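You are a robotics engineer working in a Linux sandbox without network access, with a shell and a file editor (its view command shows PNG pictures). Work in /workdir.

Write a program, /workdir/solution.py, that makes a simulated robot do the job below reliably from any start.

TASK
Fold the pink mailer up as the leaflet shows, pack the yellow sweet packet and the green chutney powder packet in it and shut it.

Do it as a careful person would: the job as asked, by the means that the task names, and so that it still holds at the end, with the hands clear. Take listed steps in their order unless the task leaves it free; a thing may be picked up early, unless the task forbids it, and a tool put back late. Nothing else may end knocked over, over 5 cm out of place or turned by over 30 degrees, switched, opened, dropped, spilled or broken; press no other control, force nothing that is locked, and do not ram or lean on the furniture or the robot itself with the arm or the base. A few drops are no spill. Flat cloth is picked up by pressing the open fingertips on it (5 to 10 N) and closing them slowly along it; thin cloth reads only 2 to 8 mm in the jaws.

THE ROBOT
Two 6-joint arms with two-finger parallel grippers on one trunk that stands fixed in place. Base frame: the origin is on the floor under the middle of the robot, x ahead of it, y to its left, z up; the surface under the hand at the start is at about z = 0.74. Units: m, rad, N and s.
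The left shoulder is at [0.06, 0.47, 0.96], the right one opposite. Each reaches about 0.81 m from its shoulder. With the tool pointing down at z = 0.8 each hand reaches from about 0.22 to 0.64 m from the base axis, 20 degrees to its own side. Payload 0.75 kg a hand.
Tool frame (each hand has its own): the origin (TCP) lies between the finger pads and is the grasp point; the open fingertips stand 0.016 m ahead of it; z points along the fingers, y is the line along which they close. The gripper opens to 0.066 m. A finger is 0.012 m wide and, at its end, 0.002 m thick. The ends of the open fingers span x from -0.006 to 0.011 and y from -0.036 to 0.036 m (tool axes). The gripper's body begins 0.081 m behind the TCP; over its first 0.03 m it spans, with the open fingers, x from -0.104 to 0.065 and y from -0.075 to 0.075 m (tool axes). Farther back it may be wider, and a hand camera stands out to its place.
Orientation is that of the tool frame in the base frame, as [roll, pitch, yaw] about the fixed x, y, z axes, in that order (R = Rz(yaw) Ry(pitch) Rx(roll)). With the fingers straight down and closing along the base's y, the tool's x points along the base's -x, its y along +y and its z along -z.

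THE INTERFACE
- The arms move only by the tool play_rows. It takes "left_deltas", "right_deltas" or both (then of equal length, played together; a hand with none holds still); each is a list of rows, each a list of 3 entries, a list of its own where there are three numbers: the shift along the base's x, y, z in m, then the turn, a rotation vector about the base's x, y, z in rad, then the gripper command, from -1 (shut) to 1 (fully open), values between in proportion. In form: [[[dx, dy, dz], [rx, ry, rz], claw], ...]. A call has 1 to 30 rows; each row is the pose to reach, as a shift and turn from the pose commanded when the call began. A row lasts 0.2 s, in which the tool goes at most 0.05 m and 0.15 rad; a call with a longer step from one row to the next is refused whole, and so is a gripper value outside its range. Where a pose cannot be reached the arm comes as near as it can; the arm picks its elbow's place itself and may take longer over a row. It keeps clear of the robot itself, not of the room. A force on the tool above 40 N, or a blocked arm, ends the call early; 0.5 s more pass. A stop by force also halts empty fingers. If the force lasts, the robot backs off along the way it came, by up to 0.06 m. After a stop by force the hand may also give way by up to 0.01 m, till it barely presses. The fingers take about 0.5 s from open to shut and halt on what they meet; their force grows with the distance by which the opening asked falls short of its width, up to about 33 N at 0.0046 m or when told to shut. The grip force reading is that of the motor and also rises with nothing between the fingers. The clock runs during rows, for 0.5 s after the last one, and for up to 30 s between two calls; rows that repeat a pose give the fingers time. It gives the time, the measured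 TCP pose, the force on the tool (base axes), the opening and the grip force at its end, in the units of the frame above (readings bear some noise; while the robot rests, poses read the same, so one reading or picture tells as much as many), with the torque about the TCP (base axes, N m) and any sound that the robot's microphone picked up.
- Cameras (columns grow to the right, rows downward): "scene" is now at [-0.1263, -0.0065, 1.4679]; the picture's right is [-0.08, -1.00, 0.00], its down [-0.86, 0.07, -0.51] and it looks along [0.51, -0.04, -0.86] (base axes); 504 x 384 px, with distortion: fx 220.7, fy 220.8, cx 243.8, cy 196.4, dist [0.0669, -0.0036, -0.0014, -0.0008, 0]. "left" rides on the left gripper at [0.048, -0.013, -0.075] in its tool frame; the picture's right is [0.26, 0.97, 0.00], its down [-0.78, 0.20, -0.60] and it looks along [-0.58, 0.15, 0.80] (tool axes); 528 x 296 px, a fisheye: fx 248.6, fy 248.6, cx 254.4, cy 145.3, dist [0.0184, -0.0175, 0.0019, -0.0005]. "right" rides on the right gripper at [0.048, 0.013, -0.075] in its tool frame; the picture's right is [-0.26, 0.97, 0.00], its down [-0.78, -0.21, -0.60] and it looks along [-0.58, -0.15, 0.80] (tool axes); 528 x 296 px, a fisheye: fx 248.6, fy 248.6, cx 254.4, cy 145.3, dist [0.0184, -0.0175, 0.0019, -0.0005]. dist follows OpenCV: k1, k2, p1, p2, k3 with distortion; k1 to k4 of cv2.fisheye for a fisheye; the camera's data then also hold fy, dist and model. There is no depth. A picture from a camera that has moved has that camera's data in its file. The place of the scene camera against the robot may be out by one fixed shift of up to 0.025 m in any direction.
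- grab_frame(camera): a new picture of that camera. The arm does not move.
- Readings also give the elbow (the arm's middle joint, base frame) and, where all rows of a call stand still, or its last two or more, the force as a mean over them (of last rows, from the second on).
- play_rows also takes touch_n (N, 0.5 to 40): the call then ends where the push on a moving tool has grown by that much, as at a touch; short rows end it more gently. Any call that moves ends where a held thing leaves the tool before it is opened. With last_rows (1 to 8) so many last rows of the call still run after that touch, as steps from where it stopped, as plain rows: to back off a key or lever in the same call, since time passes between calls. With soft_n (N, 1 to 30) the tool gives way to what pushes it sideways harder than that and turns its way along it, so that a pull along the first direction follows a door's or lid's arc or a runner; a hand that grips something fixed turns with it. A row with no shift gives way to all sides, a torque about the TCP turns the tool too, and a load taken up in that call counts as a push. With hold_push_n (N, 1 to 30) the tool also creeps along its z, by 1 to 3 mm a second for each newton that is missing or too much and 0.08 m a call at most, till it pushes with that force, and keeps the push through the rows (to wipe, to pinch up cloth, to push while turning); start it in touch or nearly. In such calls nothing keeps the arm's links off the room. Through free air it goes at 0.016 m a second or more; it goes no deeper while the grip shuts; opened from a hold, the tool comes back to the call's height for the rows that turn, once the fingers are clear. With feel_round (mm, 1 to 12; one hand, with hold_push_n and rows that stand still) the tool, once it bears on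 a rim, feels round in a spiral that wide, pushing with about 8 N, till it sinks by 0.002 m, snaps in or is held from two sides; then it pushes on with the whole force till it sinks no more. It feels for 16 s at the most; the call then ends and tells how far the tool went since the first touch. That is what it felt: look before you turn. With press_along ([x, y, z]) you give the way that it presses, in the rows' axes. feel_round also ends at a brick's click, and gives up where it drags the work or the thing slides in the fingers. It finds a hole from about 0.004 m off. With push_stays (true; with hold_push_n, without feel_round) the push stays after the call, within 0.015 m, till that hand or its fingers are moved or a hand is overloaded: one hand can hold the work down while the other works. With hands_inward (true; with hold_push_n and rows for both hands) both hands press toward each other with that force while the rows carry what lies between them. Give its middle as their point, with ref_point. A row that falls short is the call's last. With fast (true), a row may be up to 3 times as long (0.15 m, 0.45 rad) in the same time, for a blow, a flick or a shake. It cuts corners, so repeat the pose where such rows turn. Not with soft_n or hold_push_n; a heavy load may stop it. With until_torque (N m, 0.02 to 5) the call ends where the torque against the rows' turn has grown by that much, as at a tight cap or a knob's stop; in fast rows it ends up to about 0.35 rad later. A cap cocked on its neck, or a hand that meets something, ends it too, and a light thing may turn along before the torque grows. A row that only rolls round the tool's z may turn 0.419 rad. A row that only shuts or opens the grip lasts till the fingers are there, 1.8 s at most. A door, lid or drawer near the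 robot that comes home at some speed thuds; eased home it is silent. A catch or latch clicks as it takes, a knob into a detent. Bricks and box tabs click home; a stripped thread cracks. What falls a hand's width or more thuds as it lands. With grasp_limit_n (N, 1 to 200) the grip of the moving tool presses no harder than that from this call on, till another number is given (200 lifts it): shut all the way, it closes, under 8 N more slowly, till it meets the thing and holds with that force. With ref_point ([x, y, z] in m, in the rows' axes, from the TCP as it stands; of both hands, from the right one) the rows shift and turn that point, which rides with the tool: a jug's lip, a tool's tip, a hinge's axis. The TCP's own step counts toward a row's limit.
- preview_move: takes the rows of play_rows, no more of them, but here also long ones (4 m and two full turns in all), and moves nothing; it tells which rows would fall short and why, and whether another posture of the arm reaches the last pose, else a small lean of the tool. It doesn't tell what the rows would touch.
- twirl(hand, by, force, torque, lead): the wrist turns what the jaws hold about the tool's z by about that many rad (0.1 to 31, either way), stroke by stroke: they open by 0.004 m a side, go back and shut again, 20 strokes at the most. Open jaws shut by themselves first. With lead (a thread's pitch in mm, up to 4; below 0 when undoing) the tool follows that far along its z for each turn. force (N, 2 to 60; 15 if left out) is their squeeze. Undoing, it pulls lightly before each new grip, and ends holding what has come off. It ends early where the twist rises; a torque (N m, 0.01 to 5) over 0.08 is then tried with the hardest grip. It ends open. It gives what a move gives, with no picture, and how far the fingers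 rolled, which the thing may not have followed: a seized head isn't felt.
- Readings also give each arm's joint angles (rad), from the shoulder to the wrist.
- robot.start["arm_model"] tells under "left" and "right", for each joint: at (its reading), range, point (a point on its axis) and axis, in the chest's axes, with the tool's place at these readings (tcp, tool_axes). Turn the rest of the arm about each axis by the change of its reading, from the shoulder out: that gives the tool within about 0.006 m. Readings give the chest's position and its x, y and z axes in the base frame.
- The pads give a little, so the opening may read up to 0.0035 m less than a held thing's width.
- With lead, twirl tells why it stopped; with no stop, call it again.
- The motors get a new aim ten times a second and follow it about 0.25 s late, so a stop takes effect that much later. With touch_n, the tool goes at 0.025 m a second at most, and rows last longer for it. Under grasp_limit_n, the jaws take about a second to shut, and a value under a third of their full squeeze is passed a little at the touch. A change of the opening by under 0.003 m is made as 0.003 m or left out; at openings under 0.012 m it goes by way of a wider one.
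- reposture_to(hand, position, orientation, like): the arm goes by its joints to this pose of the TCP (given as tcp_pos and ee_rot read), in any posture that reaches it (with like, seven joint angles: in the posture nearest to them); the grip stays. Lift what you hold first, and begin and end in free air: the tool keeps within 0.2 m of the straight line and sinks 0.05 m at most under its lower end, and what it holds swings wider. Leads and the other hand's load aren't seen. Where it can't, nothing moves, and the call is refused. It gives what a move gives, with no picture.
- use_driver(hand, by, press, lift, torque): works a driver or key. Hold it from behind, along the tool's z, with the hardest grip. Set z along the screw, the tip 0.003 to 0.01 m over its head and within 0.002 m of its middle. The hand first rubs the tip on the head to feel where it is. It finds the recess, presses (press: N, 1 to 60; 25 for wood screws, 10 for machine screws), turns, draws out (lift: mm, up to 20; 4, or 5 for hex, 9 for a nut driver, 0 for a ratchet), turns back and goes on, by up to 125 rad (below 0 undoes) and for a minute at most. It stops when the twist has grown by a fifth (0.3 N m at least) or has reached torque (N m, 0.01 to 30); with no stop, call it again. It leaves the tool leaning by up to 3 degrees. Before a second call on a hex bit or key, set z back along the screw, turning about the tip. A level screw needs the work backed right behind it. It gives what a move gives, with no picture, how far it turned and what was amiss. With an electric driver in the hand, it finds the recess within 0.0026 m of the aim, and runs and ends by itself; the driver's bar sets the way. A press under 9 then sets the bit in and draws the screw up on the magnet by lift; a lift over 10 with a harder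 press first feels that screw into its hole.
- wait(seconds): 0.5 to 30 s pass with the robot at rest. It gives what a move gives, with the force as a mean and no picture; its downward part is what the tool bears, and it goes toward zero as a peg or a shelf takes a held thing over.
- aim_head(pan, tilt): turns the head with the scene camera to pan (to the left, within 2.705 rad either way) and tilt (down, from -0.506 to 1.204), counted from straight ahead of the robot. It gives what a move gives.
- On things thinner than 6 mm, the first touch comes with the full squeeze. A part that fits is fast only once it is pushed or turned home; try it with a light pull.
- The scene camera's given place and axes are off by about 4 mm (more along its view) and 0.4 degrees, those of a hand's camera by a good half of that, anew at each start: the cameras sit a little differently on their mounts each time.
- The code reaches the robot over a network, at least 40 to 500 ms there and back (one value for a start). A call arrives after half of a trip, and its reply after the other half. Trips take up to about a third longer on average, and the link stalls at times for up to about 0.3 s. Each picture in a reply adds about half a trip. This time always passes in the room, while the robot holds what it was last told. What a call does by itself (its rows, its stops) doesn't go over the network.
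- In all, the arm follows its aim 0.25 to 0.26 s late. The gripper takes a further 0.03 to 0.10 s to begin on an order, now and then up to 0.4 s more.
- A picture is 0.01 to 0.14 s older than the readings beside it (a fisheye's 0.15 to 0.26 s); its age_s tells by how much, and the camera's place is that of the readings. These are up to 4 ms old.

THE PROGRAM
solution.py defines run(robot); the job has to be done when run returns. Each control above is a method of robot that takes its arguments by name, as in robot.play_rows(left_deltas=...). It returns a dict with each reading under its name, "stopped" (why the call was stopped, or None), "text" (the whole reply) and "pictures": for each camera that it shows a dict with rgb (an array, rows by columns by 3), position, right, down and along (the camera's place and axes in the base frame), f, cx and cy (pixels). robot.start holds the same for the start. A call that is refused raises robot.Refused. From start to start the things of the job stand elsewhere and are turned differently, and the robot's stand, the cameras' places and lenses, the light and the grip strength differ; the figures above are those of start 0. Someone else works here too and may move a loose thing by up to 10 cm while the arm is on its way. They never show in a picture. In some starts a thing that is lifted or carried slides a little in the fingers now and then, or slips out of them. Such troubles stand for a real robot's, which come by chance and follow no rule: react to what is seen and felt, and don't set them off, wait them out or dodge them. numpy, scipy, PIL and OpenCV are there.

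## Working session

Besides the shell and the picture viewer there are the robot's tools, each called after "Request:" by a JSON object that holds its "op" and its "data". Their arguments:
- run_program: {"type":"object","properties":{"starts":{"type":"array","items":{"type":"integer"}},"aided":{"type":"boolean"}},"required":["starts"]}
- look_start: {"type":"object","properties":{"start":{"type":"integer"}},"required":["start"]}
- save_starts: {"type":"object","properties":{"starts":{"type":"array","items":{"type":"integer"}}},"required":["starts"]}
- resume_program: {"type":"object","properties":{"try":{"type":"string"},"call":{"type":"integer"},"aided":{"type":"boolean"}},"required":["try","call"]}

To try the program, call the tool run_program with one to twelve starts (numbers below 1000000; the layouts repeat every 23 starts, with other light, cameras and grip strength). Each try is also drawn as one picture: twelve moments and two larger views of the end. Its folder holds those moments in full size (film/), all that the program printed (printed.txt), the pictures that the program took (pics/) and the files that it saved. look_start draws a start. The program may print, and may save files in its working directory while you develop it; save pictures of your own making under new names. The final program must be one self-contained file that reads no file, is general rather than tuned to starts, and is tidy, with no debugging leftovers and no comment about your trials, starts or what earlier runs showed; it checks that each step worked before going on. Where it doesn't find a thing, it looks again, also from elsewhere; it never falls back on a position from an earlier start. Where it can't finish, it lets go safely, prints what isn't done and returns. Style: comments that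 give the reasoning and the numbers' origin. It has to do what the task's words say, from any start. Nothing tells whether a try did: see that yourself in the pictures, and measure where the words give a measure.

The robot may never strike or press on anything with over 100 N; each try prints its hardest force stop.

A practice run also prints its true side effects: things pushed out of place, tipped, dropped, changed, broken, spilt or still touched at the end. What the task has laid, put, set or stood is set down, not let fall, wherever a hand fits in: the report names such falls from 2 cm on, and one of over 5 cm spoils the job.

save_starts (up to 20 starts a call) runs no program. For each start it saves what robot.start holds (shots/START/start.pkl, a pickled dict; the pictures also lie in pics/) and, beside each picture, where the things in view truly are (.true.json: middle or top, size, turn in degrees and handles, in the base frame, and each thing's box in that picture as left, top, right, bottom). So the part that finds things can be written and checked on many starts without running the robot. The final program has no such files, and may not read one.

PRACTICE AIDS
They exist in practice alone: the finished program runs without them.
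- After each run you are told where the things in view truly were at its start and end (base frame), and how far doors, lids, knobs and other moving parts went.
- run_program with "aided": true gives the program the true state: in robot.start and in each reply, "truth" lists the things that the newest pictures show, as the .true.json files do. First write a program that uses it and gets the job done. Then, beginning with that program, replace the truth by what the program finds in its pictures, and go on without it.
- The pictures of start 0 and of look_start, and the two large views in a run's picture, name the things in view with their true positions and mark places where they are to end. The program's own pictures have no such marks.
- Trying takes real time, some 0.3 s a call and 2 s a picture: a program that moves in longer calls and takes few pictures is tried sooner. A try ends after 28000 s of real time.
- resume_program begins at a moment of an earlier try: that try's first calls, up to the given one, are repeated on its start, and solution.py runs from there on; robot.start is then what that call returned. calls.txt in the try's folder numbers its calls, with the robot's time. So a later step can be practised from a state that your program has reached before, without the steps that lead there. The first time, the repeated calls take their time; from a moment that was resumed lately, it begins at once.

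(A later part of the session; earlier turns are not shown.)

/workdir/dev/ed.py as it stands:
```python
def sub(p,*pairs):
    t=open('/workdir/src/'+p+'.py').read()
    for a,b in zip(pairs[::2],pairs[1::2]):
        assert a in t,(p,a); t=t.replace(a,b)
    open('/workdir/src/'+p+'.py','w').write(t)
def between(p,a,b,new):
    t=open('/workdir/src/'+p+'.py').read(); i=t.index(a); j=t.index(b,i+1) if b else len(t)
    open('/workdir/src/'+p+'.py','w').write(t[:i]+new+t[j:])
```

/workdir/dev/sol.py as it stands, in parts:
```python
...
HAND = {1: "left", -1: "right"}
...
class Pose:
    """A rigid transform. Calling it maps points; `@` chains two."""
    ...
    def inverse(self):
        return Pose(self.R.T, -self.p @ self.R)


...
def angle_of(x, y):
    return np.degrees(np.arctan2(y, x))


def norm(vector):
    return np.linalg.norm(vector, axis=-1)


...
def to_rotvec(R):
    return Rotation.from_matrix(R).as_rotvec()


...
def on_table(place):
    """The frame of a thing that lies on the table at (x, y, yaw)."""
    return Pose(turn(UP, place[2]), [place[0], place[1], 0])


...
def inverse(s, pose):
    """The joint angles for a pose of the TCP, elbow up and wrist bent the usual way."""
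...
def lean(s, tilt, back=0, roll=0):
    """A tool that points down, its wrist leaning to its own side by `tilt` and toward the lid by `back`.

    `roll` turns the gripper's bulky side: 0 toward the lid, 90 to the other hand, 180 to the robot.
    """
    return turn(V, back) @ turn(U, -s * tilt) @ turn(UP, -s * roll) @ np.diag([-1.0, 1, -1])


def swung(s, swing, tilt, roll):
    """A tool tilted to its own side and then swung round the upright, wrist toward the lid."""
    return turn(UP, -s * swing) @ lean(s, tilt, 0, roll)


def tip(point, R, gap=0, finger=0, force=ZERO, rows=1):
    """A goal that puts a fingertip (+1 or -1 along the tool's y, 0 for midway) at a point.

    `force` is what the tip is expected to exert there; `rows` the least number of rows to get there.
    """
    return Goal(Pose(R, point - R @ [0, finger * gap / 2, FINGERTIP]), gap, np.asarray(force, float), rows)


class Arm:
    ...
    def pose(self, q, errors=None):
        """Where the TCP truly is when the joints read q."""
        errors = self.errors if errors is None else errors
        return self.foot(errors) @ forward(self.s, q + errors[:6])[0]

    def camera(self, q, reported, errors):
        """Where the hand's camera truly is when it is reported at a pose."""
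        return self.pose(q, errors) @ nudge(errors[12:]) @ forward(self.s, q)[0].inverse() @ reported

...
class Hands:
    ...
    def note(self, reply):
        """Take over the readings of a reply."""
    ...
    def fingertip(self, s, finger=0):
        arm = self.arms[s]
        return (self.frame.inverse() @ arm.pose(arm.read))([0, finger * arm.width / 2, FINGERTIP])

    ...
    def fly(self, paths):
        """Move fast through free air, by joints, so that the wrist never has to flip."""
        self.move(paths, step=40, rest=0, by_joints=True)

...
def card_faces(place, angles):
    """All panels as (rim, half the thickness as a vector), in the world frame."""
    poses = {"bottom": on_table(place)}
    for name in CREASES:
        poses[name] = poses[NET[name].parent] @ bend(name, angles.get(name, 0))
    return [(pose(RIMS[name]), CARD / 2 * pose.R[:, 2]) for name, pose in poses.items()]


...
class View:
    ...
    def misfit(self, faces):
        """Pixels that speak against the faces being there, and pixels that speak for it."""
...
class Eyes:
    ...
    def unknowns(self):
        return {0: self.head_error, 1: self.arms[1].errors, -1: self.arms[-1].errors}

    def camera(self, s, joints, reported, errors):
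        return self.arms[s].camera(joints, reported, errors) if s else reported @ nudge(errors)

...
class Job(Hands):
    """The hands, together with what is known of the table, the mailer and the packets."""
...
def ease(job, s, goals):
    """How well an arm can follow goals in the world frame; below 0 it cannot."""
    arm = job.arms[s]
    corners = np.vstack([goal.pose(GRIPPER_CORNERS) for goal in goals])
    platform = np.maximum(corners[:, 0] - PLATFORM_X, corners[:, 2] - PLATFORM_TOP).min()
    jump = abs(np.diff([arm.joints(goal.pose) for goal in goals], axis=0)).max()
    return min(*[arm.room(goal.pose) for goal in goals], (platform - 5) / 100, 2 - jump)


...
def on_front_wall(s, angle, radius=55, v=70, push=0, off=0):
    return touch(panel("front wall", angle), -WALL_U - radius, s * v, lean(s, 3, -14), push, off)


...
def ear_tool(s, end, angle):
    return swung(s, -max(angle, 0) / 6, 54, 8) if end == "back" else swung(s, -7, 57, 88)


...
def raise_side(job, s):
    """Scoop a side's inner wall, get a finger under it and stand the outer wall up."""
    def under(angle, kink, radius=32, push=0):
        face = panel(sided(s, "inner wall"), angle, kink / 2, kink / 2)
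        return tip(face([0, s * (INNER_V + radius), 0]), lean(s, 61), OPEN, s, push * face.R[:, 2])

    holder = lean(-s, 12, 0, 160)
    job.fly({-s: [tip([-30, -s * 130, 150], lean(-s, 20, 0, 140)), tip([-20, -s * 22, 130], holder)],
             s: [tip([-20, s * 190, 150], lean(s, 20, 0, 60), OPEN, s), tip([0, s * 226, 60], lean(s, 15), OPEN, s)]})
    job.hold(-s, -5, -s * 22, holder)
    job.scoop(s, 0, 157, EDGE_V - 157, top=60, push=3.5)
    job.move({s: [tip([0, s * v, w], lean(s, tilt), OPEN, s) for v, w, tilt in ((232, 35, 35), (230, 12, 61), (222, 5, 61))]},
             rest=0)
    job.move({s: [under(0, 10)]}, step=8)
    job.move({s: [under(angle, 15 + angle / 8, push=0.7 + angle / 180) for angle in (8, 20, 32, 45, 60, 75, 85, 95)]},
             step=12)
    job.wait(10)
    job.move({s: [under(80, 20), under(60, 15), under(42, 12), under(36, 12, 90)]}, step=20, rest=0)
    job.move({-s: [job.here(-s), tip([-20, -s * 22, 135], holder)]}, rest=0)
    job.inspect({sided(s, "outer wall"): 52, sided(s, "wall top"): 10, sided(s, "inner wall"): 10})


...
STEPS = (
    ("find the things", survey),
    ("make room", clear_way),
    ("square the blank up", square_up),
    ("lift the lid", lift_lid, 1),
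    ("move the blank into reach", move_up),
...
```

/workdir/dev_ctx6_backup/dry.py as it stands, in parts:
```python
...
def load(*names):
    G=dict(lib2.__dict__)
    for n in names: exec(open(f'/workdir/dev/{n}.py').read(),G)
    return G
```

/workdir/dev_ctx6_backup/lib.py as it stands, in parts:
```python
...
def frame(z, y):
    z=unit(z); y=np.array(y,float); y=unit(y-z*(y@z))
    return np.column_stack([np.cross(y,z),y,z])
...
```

```bash
cd /workdir && df -h . | tail -1; head -3 runs/052*/calls.txt | cut -c1-200; python3 - <<'EOF'
import sys,re; sys.path.insert(0,'dev')
from ed import *
sub('i_body','lean(s, 3, -14), push','lean(s, 35, 0, 60), push','swung(s, -7, 57, 88)','swung(s, -7, 57, 81)',
 'tip([-20, -s * 22, 135], holder)]}, rest=0)','*way_in[::-1]]}, rest=0)',
 '''    job.fly({-s: [tip([-30, -s * 130, 150], lean(-s, 20, 0, 140)), tip([-20, -s * 22, 130], holder)],
''','''    way_in = [tip([-40, -s * 140, 150], lean(-s, 20, 0, 140)), tip([-20, -s * 22, 135], holder)]
    job.fly({-s: way_in,
''')
sub('h_packets','(platform - 5) / 100','(platform - 5) / 50')
EOF
cat > src/z_dev.py <<'EOF'
# ======== DEV HOOKS
import sys, pickle, time, traceback
LOGF=open('log.txt','w'); JOB=[None]; GAUGE=[None]; CK={}; WAS={}
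ab=lambda n:''.join(w[0] for w in n.split())
def log(*a): print(*a,file=LOGF,flush=True)
def fm(x,n=0): return '('+','.join(f'{v:.{n}f}' for v in x).replace('-0,','0,').replace('-0)','0)')+')'
def where():
    f=sys._getframe(2); out=[]
    while f and len(out)<2:
        if f.f_code.co_name not in('move','fly','run','wrapped','attempt','roll','steer') and not f.f_code.co_name.startswith('d_'): out.append(f'{f.f_code.co_name}:{f.f_lineno-f.f_code.co_firstlineno}')
        f=f.f_back
    return out[0]
class Spy:
    def __init__(s,robot,n=0): s.robot=robot; s.n=n; s.T={}; s.live={}; s.start=robot.start; s.Refused=robot.Refused; s.take(robot.start)
    def take(s,r):
        if r.get('truth'): s.live={t['name'].replace('pink mailer ','').replace('lid wing','wing').replace('tuck ',''):t for t in r['truth']}; s.T.update(s.live)
        if 'left_tcp_pos' in r: s.r=r
        odd=[l for l in r['text'].split('\n') if not l.startswith(('t:','left_','right_','chest','head','left joints','right joints','stops so'))]
        if odd and 'left_tcp_pos' in r and s.n: log('  >>',' | '.join(odd)[:300])
        return r
    def __getattr__(s,name):
        def call(**k): r=getattr(s.robot,name)(**k); s.n+=1; return s.take(r)
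        return call
    def angles(s): return {k:t['now'] for k,t in s.T.items() if 'now' in t}
    def rawplace(s):
        m=s.T['pink mailer']; yaw=(m['yaw']+270)%360-180
        ax=[angle_of(*t['axis'][:2]) for k,t in s.live.items() if 'axis' in t and ab(k) in('low','row','fw','bw')]
        if ax: yaw+=np.mean([(a-yaw+45)%90-45 for a in ax])
        return np.r_[np.array(m['centre'][:2])*1000,yaw]
    def mapped(s,p):
        P=(GAUGE[0] or Pose())@on_table(p); return np.r_[P.p[:2],angle_of(*P.R[:2,0])]
    def place(s): return s.mapped(s.rawplace())
    def packet(s,c):
        t=[t for k,t in s.T.items() if k.startswith(c)][0]; return s.mapped([*np.array(t['centre'][:2])*1000,t['yaw']]),t['centre'][2]*1000-740,t.get('tilt')
def truth_text(job):
    r=job.robot
    if not r.T: return ''
    now={ab(k):round(a) for k,a in r.angles().items()}|{'M':fm(r.place())}
    for c in('yellow','green'):
        try: p,z,tl=r.packet(c); now[c[0].upper()]=fm([*p,z,tl or 0])
        except IndexError: pass
    if r.T['pink mailer'].get('tilt'): now['tilt']=r.T['pink mailer']['tilt']
    o=' '.join(f'{k}={a}' for k,a in now.items() if a!=WAS.get(k,0)); WAS.update(now); return o
def state(job,sides):
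    o=''
    for s in sides:
        a=job.arms[s]; e=job.frame.R.T@(a.pose(a.read)([0,0,16])-a.pose(a.aim)([0,0,16])); f=job.robot.r[HAND[s]+'_force']
        o+=f' {HAND[s][0].upper()}{fm(job.fingertip(s))} e{fm(e)} F{norm(np.array(f)):.0f} g{a.width:.0f}'
    return o
def hook(cls,name):
    def deco(f):
        old=getattr(cls,name)
        def wrapped(self,*a,**k): return f(old,self,*a,**k)
        setattr(cls,name,wrapped)
    return deco
@hook(Hands,'play')
def d_play(old,job,rows,**k):
    try: return old(job,rows,**k)
    finally: log(f'{job.robot.n} {where()}{state(job,rows)}',truth_text(job))
@hook(Hands,'wait')
def d_wait(old,job,t):
    old(job,t); o=truth_text(job)
    if t>1 or o: log(f'{job.robot.n} wait {t}',o)
SHOT=[]
@hook(Eyes,'view')
def d_view(old,eyes,s=0):
    v=old(eyes,s); r=eyes.robot; job=JOB[0]
    SHOT.append(dict(n=r.n,s=s,at=where(),pic={**v.picture,'rgb':cv2.imencode('.png',v.picture['rgb'])[1]},pose=(v.pose.R,v.pose.p),place=job.place,angles=dict(job.angles),step=CK.get('step'),
        q={k:a.read for k,a in job.arms.items()},true=r.T and (r.place(),r.angles(),list(r.live)),raw=r.T and r.rawplace(),packets=r.T and {c:r.packet(c) for c in('yellow','green')}))
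    with open('views.pkl','ab') as f: pickle.dump(SHOT.pop(),f)
    return v
@hook(Job,'look')
def d_look(old,job,*a,**k):
    t0=time.process_time(); views=old(job,*a,**k); r=job.robot; F=card_faces(job.place,job.angles); A=r.angles()
    log(f'{r.n} LOOK {fm(job.place,1)}',*(['err'+fm(job.place-r.place(),1)] if r.T else []),' '.join(f'{ab(n)}{v:.0f}'+(f'/{A[n]:.0f}' if n in A and abs(A[n]-v)>3 else '') for n,v in job.angles.items()),
        'mis',*['%d/%d'%v.misfit(F) for v in views],f'{time.process_time()-t0:.1f}s',truth_text(job)); return views
@hook(Eyes,'calibrate')
def d_cal(old,eyes,place):
    t0=time.process_time(); p=old(eyes,place); r=eyes.robot; res=[]
    for seen in eyes.sightings:
        m=eyes.camera(seen.s,seen.joints,seen.reported,eyes.unknowns()[seen.s]); t=on_table(eyes.places[seen.place])@seen.from_blank; res.append(norm(seen.weights@np.r_[m.p-t.p,to_rotvec(m.R@t.R.T)]))
    if r.T: GAUGE[0]=on_table(p)@on_table(r.rawplace()).inverse()
    log('CAL',fm(p,1),r.T and 'gauge'+fm(p-r.rawplace(),1),'res',fm(res),'head',fm(eyes.head_error[:3]),*[fm(a.errors[:6]*1000)+fm(a.errors[6:9]) for a in eyes.arms.values()],f'{time.process_time()-t0:.1f}s'); return p
def freeze(x):
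    if isinstance(x,Pose): return {'__pose':(x.R,x.p)}
    if isinstance(x,(Sighting,Packet)): return {'__nt':type(x).__name__,'v':[freeze(v) for v in x]}
    if isinstance(x,(Arm,Eyes,Job)): return {'__obj':type(x).__name__,'v':{k:freeze(v) for k,v in x.__dict__.items() if k!='robot' and not(k=='arms' and isinstance(x,Eyes))}}
    if isinstance(x,dict): return {k:freeze(v) for k,v in x.items()}
    if isinstance(x,list): return [freeze(v) for v in x]
    return x
def thaw(x):
    if isinstance(x,dict):
        if '__pose' in x: return Pose(*x['__pose'])
        if '__nt' in x: return globals()[x['__nt']](*thaw(x['v']))
        if '__obj' in x: o=object.__new__(globals()[x['__obj']]); o.__dict__.update(thaw(x['v'])); return o
        return {k:thaw(v) for k,v in x.items()}
    if isinstance(x,list): return [thaw(v) for v in x]
    return x
def run(robot):
    if RESUME:
        import glob
        for d in RESUME:
            for f in glob.glob(f'/workdir/runs/{d}*/ck.pkl'):
                for k,c in pickle.load(open(f,'rb')).items():
                    if k!='step' and norm(np.array(c['pos'])-(robot.start['left_tcp_pos']+robot.start['right_tcp_pos']))<0.0004 and abs(c['t']-robot.start['t'])<20: first,found=k,c
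        spy=Spy(robot,found['n']); spy.T={**found['T'],**spy.T}; job=thaw(found['job']); job.robot=job.eyes.robot=spy; job.eyes.arms=job.arms; GAUGE[0]=thaw(found['gauge']); job.note(robot.start)
    else: first=0; spy=Spy(robot); job=Job(spy)
    JOB[0]=job
    for k,(name,step,*a) in enumerate(STEPS):
        if k<first: continue
        CK[k]=dict(n=spy.n,t=spy.r['t'],pos=spy.r['left_tcp_pos']+spy.r['right_tcp_pos'],job=freeze(job),gauge=freeze(GAUGE[0]),T=dict(spy.T)); CK['step']=k; pickle.dump(CK,open('ck.pkl','wb'))
        log(f"== {k} {name} @{spy.n} t={spy.r['t']:.0f}")
        if k>LAST: return print('paused at',k,spy.n)
        try: DO(job,name,step,a)
        except (Setback,GiveUp) as e: log('FAILED',e); return print('FAILED',k,name,e)
        except Exception: log(traceback.format_exc()); return print(traceback.format_exc()[-500:])
        A=spy.angles(); bad=[(n,A[n]) for n,lo in NEED.get(name,{}).items() if A and A[n]<lo]
        if bad: log('BAD',bad); return print('BAD',k,name,bad)
    log('DONE'); print('done',{ab(n):round(a) for n,a in spy.angles().items()})
NEED={'lift the lid':{'back wall':25},'fold the front wall':{'front wall':70},'fold the back wall':{'back wall':70},'fold the left ears':{'left front ear':65,'left back ear':65},'fold the right ears':{'right front ear':65,'right back ear':65},
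 'raise the right side':{'right outer wall':30},'raise the left side':{'left outer wall':30},'roll the sides in':{'left inner wall':75,'right inner wall':75}}
def DO(job,name,step,a): step(job,*a)
RESUME=None; LAST=99
EOF
echo "LAST=4" > src/zz.py; ./mk2 z_dev zz; python3 dev/dry2.py "[11]" 0 99
```

```text
/dev/vda        252G  1.7G   80G   3% /
1 1.1 s reposture_to
2 3.5 s reposture_to
3 9.3 s play_rows
== 11 [293. -38.  19.] 0.0 620.0 [np.float64(252.0), np.float64(-308.0)]
~ pick:903<park:946 R.f+/PLAT:12
  raise_side:1173 R.f+/OTHER:14
  raise_side:1173 L.f-/OTHER:14
  enter_wings:1265<shut_lid:1315 R.rail/OTHER:5 L.rail/OTHER:4
  enter_wings:1266<shut_lid:1315 L.rail/OTHER:4 R.rail/OTHER:5
  tuck_flap:1289<shut_lid:1316 R.rail/OTHER:11 L.rail/OTHER:11
  tuck_flap:1291<shut_lid:1316 R.rail/OTHER:12
  tuck_flap:1295<shut_lid:1316 L.d405/OTHER:-1
~ tuck_flap:1296<shut_lid:1316 L.f+/lw:2
```

Request:
{"op": "run_program", "data": {"starts": [11,10,2], "aided": true}}

```text
start 11: the program ran to its end; ended at 33 s after 21 calls; force stops 0; side effects: none; picture: runs/054_start11/film.png
truly, at the start (base frame, m): pink mailer middle [0.293, -0.042, 0.741], turned -71.0 degrees; yellow sweet packet middle [0.453, 0.183, 0.751], turned -15.0 degrees; pink mailer inside top [0.296, -0.041, 0.743], turned -71.0 degrees; green chutney powder packet middle [0.235, -0.332, 0.749], turned 50.0 degrees; pink mailer left back ear middle [0.339, 0.092, 0.741], turned to 0.0 degrees (shut 90.0, open 0.0); pink mailer left outer wall middle [0.253, 0.074, 0.741], turned to -0.0 degrees (shut 90.0, open 0.0); pink mailer back wall middle [0.376, -0.014, 0.741], turned to -0.0 degrees (shut 90.0, open 0.0); pink mailer left lid wing middle [0.425,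 0.111, 0.741], turned to 0.0 degrees (shut 90.0, open 0.0); pink mailer left wall top middle [0.242, 0.107, 0.741], turned to 0.0 degrees (shut 90.0, open 0.0); pink mailer lid middle [0.458, 0.014, 0.741], turned to -0.0 degrees (shut 90.0, open 0.0); pink mailer left inner wall middle [0.231, 0.139, 0.741], turned to 0.0 degrees (shut 90.0, open 0.0); pink mailer right inner wall middle [0.354, -0.224, 0.741], turned to 0.0 degrees (shut 90.0, open 0.0); pink mailer right wall top middle [0.343, -0.191, 0.741], turned to 0.0 degrees (shut 90.0, open 0.0); pink mailer right outer wall middle [0.332, -0.158, 0.741], turned to -0.0 degrees (shut 90.0, open 0.0); pink mailer left front ear middle [0.175, 0.037, 0.741], turned to -0.0 degrees (shut 90.0, open 0.0); pink mailer right back ear middle [0.411, -0.121, 0.741], turned to 0.0 degrees (shut 90.0, open 0.0)
truly, at the end (base frame, m): pink mailer middle [0.293, -0.042, 0.741], turned -71.0 degrees; yellow sweet packet middle [0.514, 0.188, 0.751], turned -15.0 degrees; pink mailer inside top [0.296, -0.041, 0.743], turned -71.0 degrees; green chutney powder packet middle [0.235, -0.332, 0.749], turned 50.0 degrees; pink mailer left lid wing middle [0.425, 0.111, 0.741], turned to 0.0 degrees (shut 90.0, open 0.0); pink mailer right inner wall middle [0.354, -0.224, 0.741], turned to 0.0 degrees (shut 90.0, open 0.0); pink mailer tuck flap middle [0.536, 0.04, 0.741], turned to -0.0 degrees (shut 90.0, open 0.0); pink mailer right wall top middle [0.343, -0.191, 0.741], turned to 0.0 degrees (shut 90.0, open 0.0); pink mailer left back ear middle [0.339, 0.092, 0.741], turned to 0.0 degrees (shut 90.0, open 0.0); pink mailer lid middle [0.458, 0.014, 0.741], turned to -0.0 degrees (shut 90.0, open 0.0); pink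 mailer right outer wall middle [0.332, -0.158, 0.741], turned to -0.0 degrees (shut 90.0, open 0.0); pink mailer right front ear middle [0.246, -0.176, 0.741], turned to -0.0 degrees (shut 90.0, open 0.0); pink mailer right back ear middle [0.411, -0.121, 0.741], turned to 0.0 degrees (shut 90.0, open 0.0); pink mailer back wall middle [0.376, -0.014, 0.741], turned to -0.0 degrees (shut 90.0, open 0.0); pink mailer left wall top middle [0.242, 0.107, 0.741], turned to 0.0 degrees (shut 90.0, open 0.0); pink mailer left outer wall middle [0.253, 0.074, 0.741], turned to -0.0 degrees (shut 90.0, open 0.0)
truly, parts that move: pink mailer left back ear turns from 90 (shut) to 0 (open) degrees: 0 at the start, 0 to 0 on the way, 0 at the end; pink mailer left outer wall turns from 90 (shut) to 0 (open) degrees: -0 at the start, -0 to -0 on the way, -0 at the end; pink mailer back wall turns from 90 (shut) to 0 (open) degrees: -0 at the start, -0 to -0 on the way, -0 at the end; pink mailer left lid wing turns from 90 (shut) to 0 (open) degrees: 0 at the start, 0 to 0 on the way, 0 at the end; pink mailer left wall top turns from 90 (shut) to 0 (open) degrees: 0 at the start, 0 to 0 on the way, 0 at the end; pink mailer lid turns from 90 (shut) to 0 (open) degrees: -0 at the start, -0 to -0 on the way, -0 at the end; pink mailer left inner wall turns from 90 (shut) to 0 (open) degrees: 0 at the start, 0 to 0 on the way, 0 at the end; pink mailer right inner wall turns from 90 (shut) to 0 (open) degrees: 0 at the start, 0 to 0 on the way, 0 at the end
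FAILED 1 make room the yellow packet has moved

start 10: the program ran to its end; ended at 93 s after 53 calls; force stops 0; side effects: none; picture: runs/054_start10/film.png
truly, at the start (base frame, m): pink mailer middle [0.34, 0.121, 0.741], turned -67.0 degrees; yellow sweet packet middle [0.287, 0.404, 0.751], turned -135.0 degrees; pink mailer inside top [0.343, 0.123, 0.743], turned -67.0 degrees; green chutney powder packet middle [0.303, -0.111, 0.749], turned 85.0 degrees; pink mailer left lid wing middle [0.46, 0.285, 0.741], turned to 0.0 degrees (shut 90.0, open 0.0); pink mailer left back ear middle [0.375, 0.259, 0.741], turned to 0.0 degrees (shut 90.0, open 0.0); pink mailer left inner wall middle [0.264, 0.297, 0.741], turned to 0.0 degrees (shut 90.0, open 0.0); pink mailer right front ear middle [0.304, -0.016, 0.741], turned to -0.0 degrees (shut 90.0, open 0.0); pink mailer left wall top middle [0.278, 0.266, 0.741], turned to 0.0 degrees (shut 90.0, open 0.0); pink mailer front wall middle [0.259, 0.087, 0.741], turned to 0.0 degrees (shut 90.0, open 0.0); pink mailer left outer wall middle [0.291, 0.234, 0.741], turned to -0.0 degrees (shut 90.0, open 0.0); pink mailer right outer wall middle [0.388, 0.009, 0.741], turned to -0.0 degrees (shut 90.0, open 0.0); pink mailer right wall top middle [0.402, -0.023, 0.741], turned to 0.0 degrees (shut 90.0, open 0.0); pink mailer right inner wall middle [0.415, -0.055, 0.741], turned to 0.0 degrees (shut 90.0, open 0.0); pink mailer lid middle [0.5, 0.19, 0.741], turned to -0.0 degrees (shut 90.0, open 0.0); pink mailer right back ear middle [0.464, 0.052, 0.741], turned to 0.0 degrees (shut 90.0, open 0.0)
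truly, at the end (base frame, m): pink mailer middle [0.342, 0.058, 0.742], turned -86.0 degrees; yellow sweet packet middle [0.592, 0.355, 0.751], turned 0.0 degrees; pink mailer inside top [0.346, 0.058, 0.743], turned -86.0 degrees; green chutney powder packet middle [0.591, -0.178, 0.749], turned 180.0 degrees; pink mailer left inner wall middle [0.327, 0.249, 0.742], turned to 0.0 degrees (shut 90.0, open 0.0); pink mailer right inner wall middle [0.356, -0.134, 0.742], turned to -0.0 degrees (shut 90.0, open 0.0); pink mailer left wall top middle [0.33, 0.214, 0.742], turned to 0.2 degrees (shut 90.0, open 0.0); pink mailer right wall top middle [0.353, -0.099, 0.742], turned to 0.1 degrees (shut 90.0, open 0.0); pink mailer left outer wall middle [0.332, 0.18, 0.742], turned to 0.0 degrees (shut 90.0, open 0.0); pink mailer right outer wall middle [0.351, -0.065, 0.742], turned to 0.0 degrees (shut 90.0, open 0.0); pink mailer right front ear middle [0.264, -0.061, 0.742], turned to 0.0 degrees (shut 90.0, open 0.0); pink mailer left back ear middle [0.419, 0.176, 0.742], turned to 0.1 degrees (shut 90.0, open 0.0); pink mailer left front ear middle [0.247, 0.163, 0.742], turned to 0.0 degrees (shut 90.0, open 0.0); pink mailer right back ear middle [0.436, -0.048, 0.742], turned to 0.0 degrees (shut 90.0, open 0.0); pink mailer left lid wing middle [0.508, 0.173, 0.742], turned to 0.0 degrees (shut 90.0, open 0.0); pink mailer back wall middle [0.429, 0.064, 0.741], turned to -0.0 degrees (shut 90.0, open 0.0)
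truly, parts that move: pink mailer left lid wing turns from 90 (shut) to 0 (open) degrees: 0 at the start, 0 to 0 on the way, 0 at the end; pink mailer left back ear turns from 90 (shut) to 0 (open) degrees: 0 at the start, 0 to 0.1 on the way, 0.1 at the end; pink mailer left inner wall turns from 90 (shut) to 0 (open) degrees: 0 at the start, 0 to 0 on the way, 0 at the end; pink mailer right front ear turns from 90 (shut) to 0 (open) degrees: -0 at the start, -0 to -0 on the way, 0 at the end; pink mailer left wall top turns from 90 (shut) to 0 (open) degrees: 0 at the start, 0 to 0.2 on the way, 0.2 at the end; pink mailer front wall turns from 90 (shut) to 0 (open) degrees: 0 at the start, 0 to 0 on the way, 0 at the end; pink mailer left outer wall turns from 90 (shut) to 0 (open) degrees: -0 at the start, -0 to -0 on the way, 0 at the end; pink mailer right outer wall turns from 90 (shut) to 0 (open) degrees: -0 at the start, -0 to -0 on the way, 0 at the end
FAILED 2 square the blank up the blank did not follow the fingers

start 2: the program ran to its end; ended at 105 s after 53 calls; force stops 0; side effects: none; picture: runs/054_start2/film.png
truly, at the start (base frame, m): pink mailer middle [0.318, 0.007, 0.741], turned -122.0 degrees; yellow sweet packet middle [0.423, 0.277, 0.751], turned 49.0 degrees; pink mailer inside top [0.321, 0.005, 0.743], turned -122.0 degrees; green chutney powder packet middle [0.418, -0.259, 0.749], turned 66.0 degrees; pink mailer left front ear middle [0.304, 0.148, 0.741], turned to -0.0 degrees (shut 90.0, open 0.0); pink mailer left outer wall middle [0.383, 0.111, 0.741], turned to -0.0 degrees (shut 90.0, open 0.0); pink mailer left wall top middle [0.401, 0.141, 0.741], turned to 0.0 degrees (shut 90.0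, open 0.0); pink mailer right outer wall middle [0.253, -0.097, 0.741], turned to -0.0 degrees (shut 90.0, open 0.0); pink mailer left inner wall middle [0.419, 0.17, 0.741], turned to 0.0 degrees (shut 90.0, open 0.0); pink mailer right wall top middle [0.235, -0.127, 0.741], turned to 0.0 degrees (shut 90.0, open 0.0); pink mailer right back ear middle [0.332, -0.134, 0.741], turned to 0.0 degrees (shut 90.0, open 0.0); pink mailer front wall middle [0.244, 0.053, 0.741], turned to 0.0 degrees (shut 90.0, open 0.0); pink mailer right inner wall middle [0.217, -0.156, 0.741], turned to 0.0 degrees (shut 90.0, open 0.0); pink mailer right front ear middle [0.185, -0.043, 0.741], turned to -0.0 degrees (shut 90.0, open 0.0); pink mailer left back ear middle [0.451, 0.057, 0.741], turned to 0.0 degrees (shut 90.0, open 0.0); pink mailer back wall middle [0.393, -0.039, 0.741], turned to -0.0 degrees (shut 90.0, open 0.0)
truly, at the end (base frame, m): pink mailer middle [0.305, 0.01, 0.742], turned -100.0 degrees; yellow sweet packet middle [0.583, 0.309, 0.751], turned -180.0 degrees; pink mailer inside top [0.309, 0.009, 0.743], turned -100.0 degrees; green chutney powder packet middle [0.585, -0.263, 0.749], turned -180.0 degrees; pink mailer right inner wall middle [0.272, -0.179, 0.742], turned to 0.0 degrees (shut 90.0, open 0.0); pink mailer left inner wall middle [0.338, 0.199, 0.742], turned to 0.0 degrees (shut 90.0, open 0.0); pink mailer left wall top middle [0.332, 0.165, 0.742], turned to 0.1 degrees (shut 90.0, open 0.0); pink mailer right wall top middle [0.278, -0.145, 0.742], turned to 0.2 degrees (shut 90.0, open 0.0); pink mailer left front ear middle [0.239, 0.136, 0.742], turned to 0.0 degrees (shut 90.0, open 0.0); pink mailer left outer wall middle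 [0.326, 0.131, 0.742], turned to 0.0 degrees (shut 90.0, open 0.0); pink mailer right outer wall middle [0.284, -0.111, 0.742], turned to -0.0 degrees (shut 90.0, open 0.0); pink mailer right back ear middle [0.371, -0.116, 0.742], turned to 0.0 degrees (shut 90.0, open 0.0); pink mailer right front ear middle [0.2, -0.086, 0.742], turned to 0.0 degrees (shut 90.0, open 0.0); pink mailer left back ear middle [0.41, 0.106, 0.742], turned to 0.0 degrees (shut 90.0, open 0.0); pink mailer front wall middle [0.219, 0.025, 0.742], turned to -0.0 degrees (shut 90.0, open 0.0); pink mailer right lid wing middle [0.459, -0.121, 0.742], turned to 0.0 degrees (shut 90.0, open 0.0)
truly, parts that move: pink mailer left front ear turns from 90 (shut) to 0 (open) degrees: -0 at the start, -0 to -0 on the way, 0 at the end; pink mailer left outer wall turns from 90 (shut) to 0 (open) degrees: -0 at the start, -0 to -0 on the way, 0 at the end; pink mailer left wall top turns from 90 (shut) to 0 (open) degrees: 0 at the start, 0 to 0.1 on the way, 0.1 at the end; pink mailer right outer wall turns from 90 (shut) to 0 (open) degrees: -0 at the start, -0 to -0 on the way, -0 at the end; pink mailer left inner wall turns from 90 (shut) to 0 (open) degrees: 0 at the start, 0 to 0 on the way, 0 at the end; pink mailer right wall top turns from 90 (shut) to 0 (open) degrees: 0 at the start, 0 to 0.2 on the way, 0.2 at the end; pink mailer right back ear turns from 90 (shut) to 0 (open) degrees: 0 at the start, 0 to 0 on the way, 0 at the end; pink mailer front wall turns from 90 (shut) to 0 (open) degrees: 0 at the start, 0 to 0 on the way, -0 at the end
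FAILED 2 square the blank up the blank did not follow the fingers
```

```bash
cd /workdir; cat runs/054_start2/log.txt | grep -v 'calibrate:\|survey' | cut -c1-220; grep -h 'CAL\|LOOK\|drag' runs/054_start10/log.txt | cut -c1-220;  tail -5 runs/054_start11/log.txt
```

```text
== 0 find the things @2 t=2
CAL (323.2,11.4,-32.3) gauge(5.2,4.4,-0.3) res (1,0,0,1,1,1,1) head (6,5,5) (21,8,3,-59,-38,-34)(1,-1,1) (-7,0,-5,19,1,-43)(1,4,-0) 1.3s
== 1 make room @18 t=27
19 pick:3 L(443,299,77) e(-2,2,2) F4 g66 M=(323,11,-32) Y=(430,281,49,11,0) G=(422,-255,66,9,0)
22 pick:12 L(428,278,36) e(-1,-1,1) F2 g66 
23 pick:13 L(428,278,6) e(-1,-1,1) F1 g66 
24 pick:14 L(427,278,5) e(-2,-1,0) F3 g52 Y=(429,281,49,11,0)
25 park:16 L(589,311,16) e(-1,-1,-2) F5 g52 Y=(588,313,180,22,1)
26 park:18 L(590,310,5) e(0,-2,1) F5 g52 Y=(590,312,180,11,0)
27 let_go:2 L(592,310,4) e(2,-2,-0) F4 g66 
28 let_go:3 L(591,311,37) e(1,-1,-2) F1 g66 
29 park:21 L(590,311,130) e(0,-1,0) F2 g66 
30 park:23 L(-10,215,150) e(0,0,-0) F4 g66 
31 pick:3 R(411,-276,75) e(0,1,-0) F2 g66 
34 pick:12 R(423,-255,33) e(2,1,-2) F2 g66 
35 pick:13 R(423,-255,4) e(1,1,-0) F0 g66 
36 pick:14 R(422,-256,3) e(1,0,-1) F4 g47 G=(423,-255,66,9,0)
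37 park:16 R(589,-261,18) e(-1,-1,0) F5 g47 G=(589,-261,180,24,1)
38 park:18 R(590,-260,4) e(0,0,0) F5 g47 G=(589,-260,180,10,1)
39 let_go:2 R(591,-261,4) e(1,-1,0) F5 g66 G=(589,-260,180,9,0)
40 let_go:3 R(590,-259,39) e(0,1,0) F2 g66 
41 park:21 R(586,-260,131) e(-4,0,1) F2 g66 
42 park:23 R(-9,-215,152) e(1,0,2) F3 g66 
== 2 square the blank up @42 t=86
43 drag:7 L(365,143,52) e(-1,-1,2) F2 g0 R(287,-129,50) e(-2,-2,-0) F1 g0 
44 LOOK (323.6,11.8,-32.3) err(0.3,0.4,-0.0)  mis 0/5866 0.1s 
45 drag:10 L(363,144,15) e(-4,-1,1) F2 g0 R(286,-130,14) e(-3,-4,-0) F2 g0 
46 drag:11 L(362,144,4) e(-4,0,2) F10 g0 R(286,-130,3) e(-3,-4,1) F15 g0 M=(323,12,-32)
47 drag:14 L(266,138,4) e(7,3,2) F4 g0 R(331,-129,3) e(-8,6,1) F15 g0 M=(310,15,-11)
48 drag:17 L(263,140,42) e(-2,2,-2) F2 g0 R(332,-127,41) e(1,2,-2) F2 g0 M=(310,14,-10)
49 inspect:3 L(-10,214,151) e(0,-1,1) F3 g65 R(-10,-216,151) e(0,-1,1) F3 g66 
53 LOOK (309.7,14.3,-10.3) err(-0.6,-0.1,-0.2)  mis 30/27746 15/25760 0/6734 0.2s 
FAILED the blank did not follow the fingers
CAL (336.3,127.1,23.4) gauge(-3.7,6.1,0.5) res (0,0,0,1,1,1,0) head (11,11,15) (13,-8,9,-42,35,-4)(5,1,-1) (-1,-11,8,25,-17,-35)(-3,6,-0) 1.2s
43 drag:7 L(323,269,49) e(-1,0,-1) F2 g0 R(358,-10,51) e(0,0,1) F1 g0 
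44 LOOK (336.7,127.2,23.4) err(0.3,0.1,-0.0)  mis 1/7951 0.1s 
45 drag:10 L(323,268,14) e(-1,-1,0) F2 g0 R(358,-11,15) e(0,0,1) F1 g0 
46 drag:11 L(323,269,3) e(-2,0,1) F17 g0 R(358,-12,6) e(-1,-1,4) F14 g0 
47 drag:14 L(375,193,3) e(0,4,1) F12 g0 R(299,-80,6) e(4,1,4) F5 g0 M=(339,63,4)
48 drag:17 L(375,193,41) e(0,0,-2) F2 g0 R(297,-81,43) e(-3,-2,-3) F3 g0 M=(339,64,5)
53 LOOK (338.0,64.0,4.4) err(-0.9,-0.1,-0.6)  mis 24/27850 16/25994 0/8406 0.2s 
CAL (292.0,-39.0,18.7) gauge(-1.0,3.0,0.1) res (0,0,1,1,1,1,0) head (1,0,15) (-2,-11,12,15,-27,-31)(-3,1,-1) (-16,-3,1,63,0,41)(0,0,0) 1.2s
== 1 make room @18 t=25
19 pick:3 L(474,179,75) e(-1,1,0) F4 g66 M=(292,-39,19) Y=(456,186,-15,11,0) G=(234,-329,50,9,0)
20 wait 0.5 Y=(513,191,-15,11,0)
FAILED the yellow packet has moved
```

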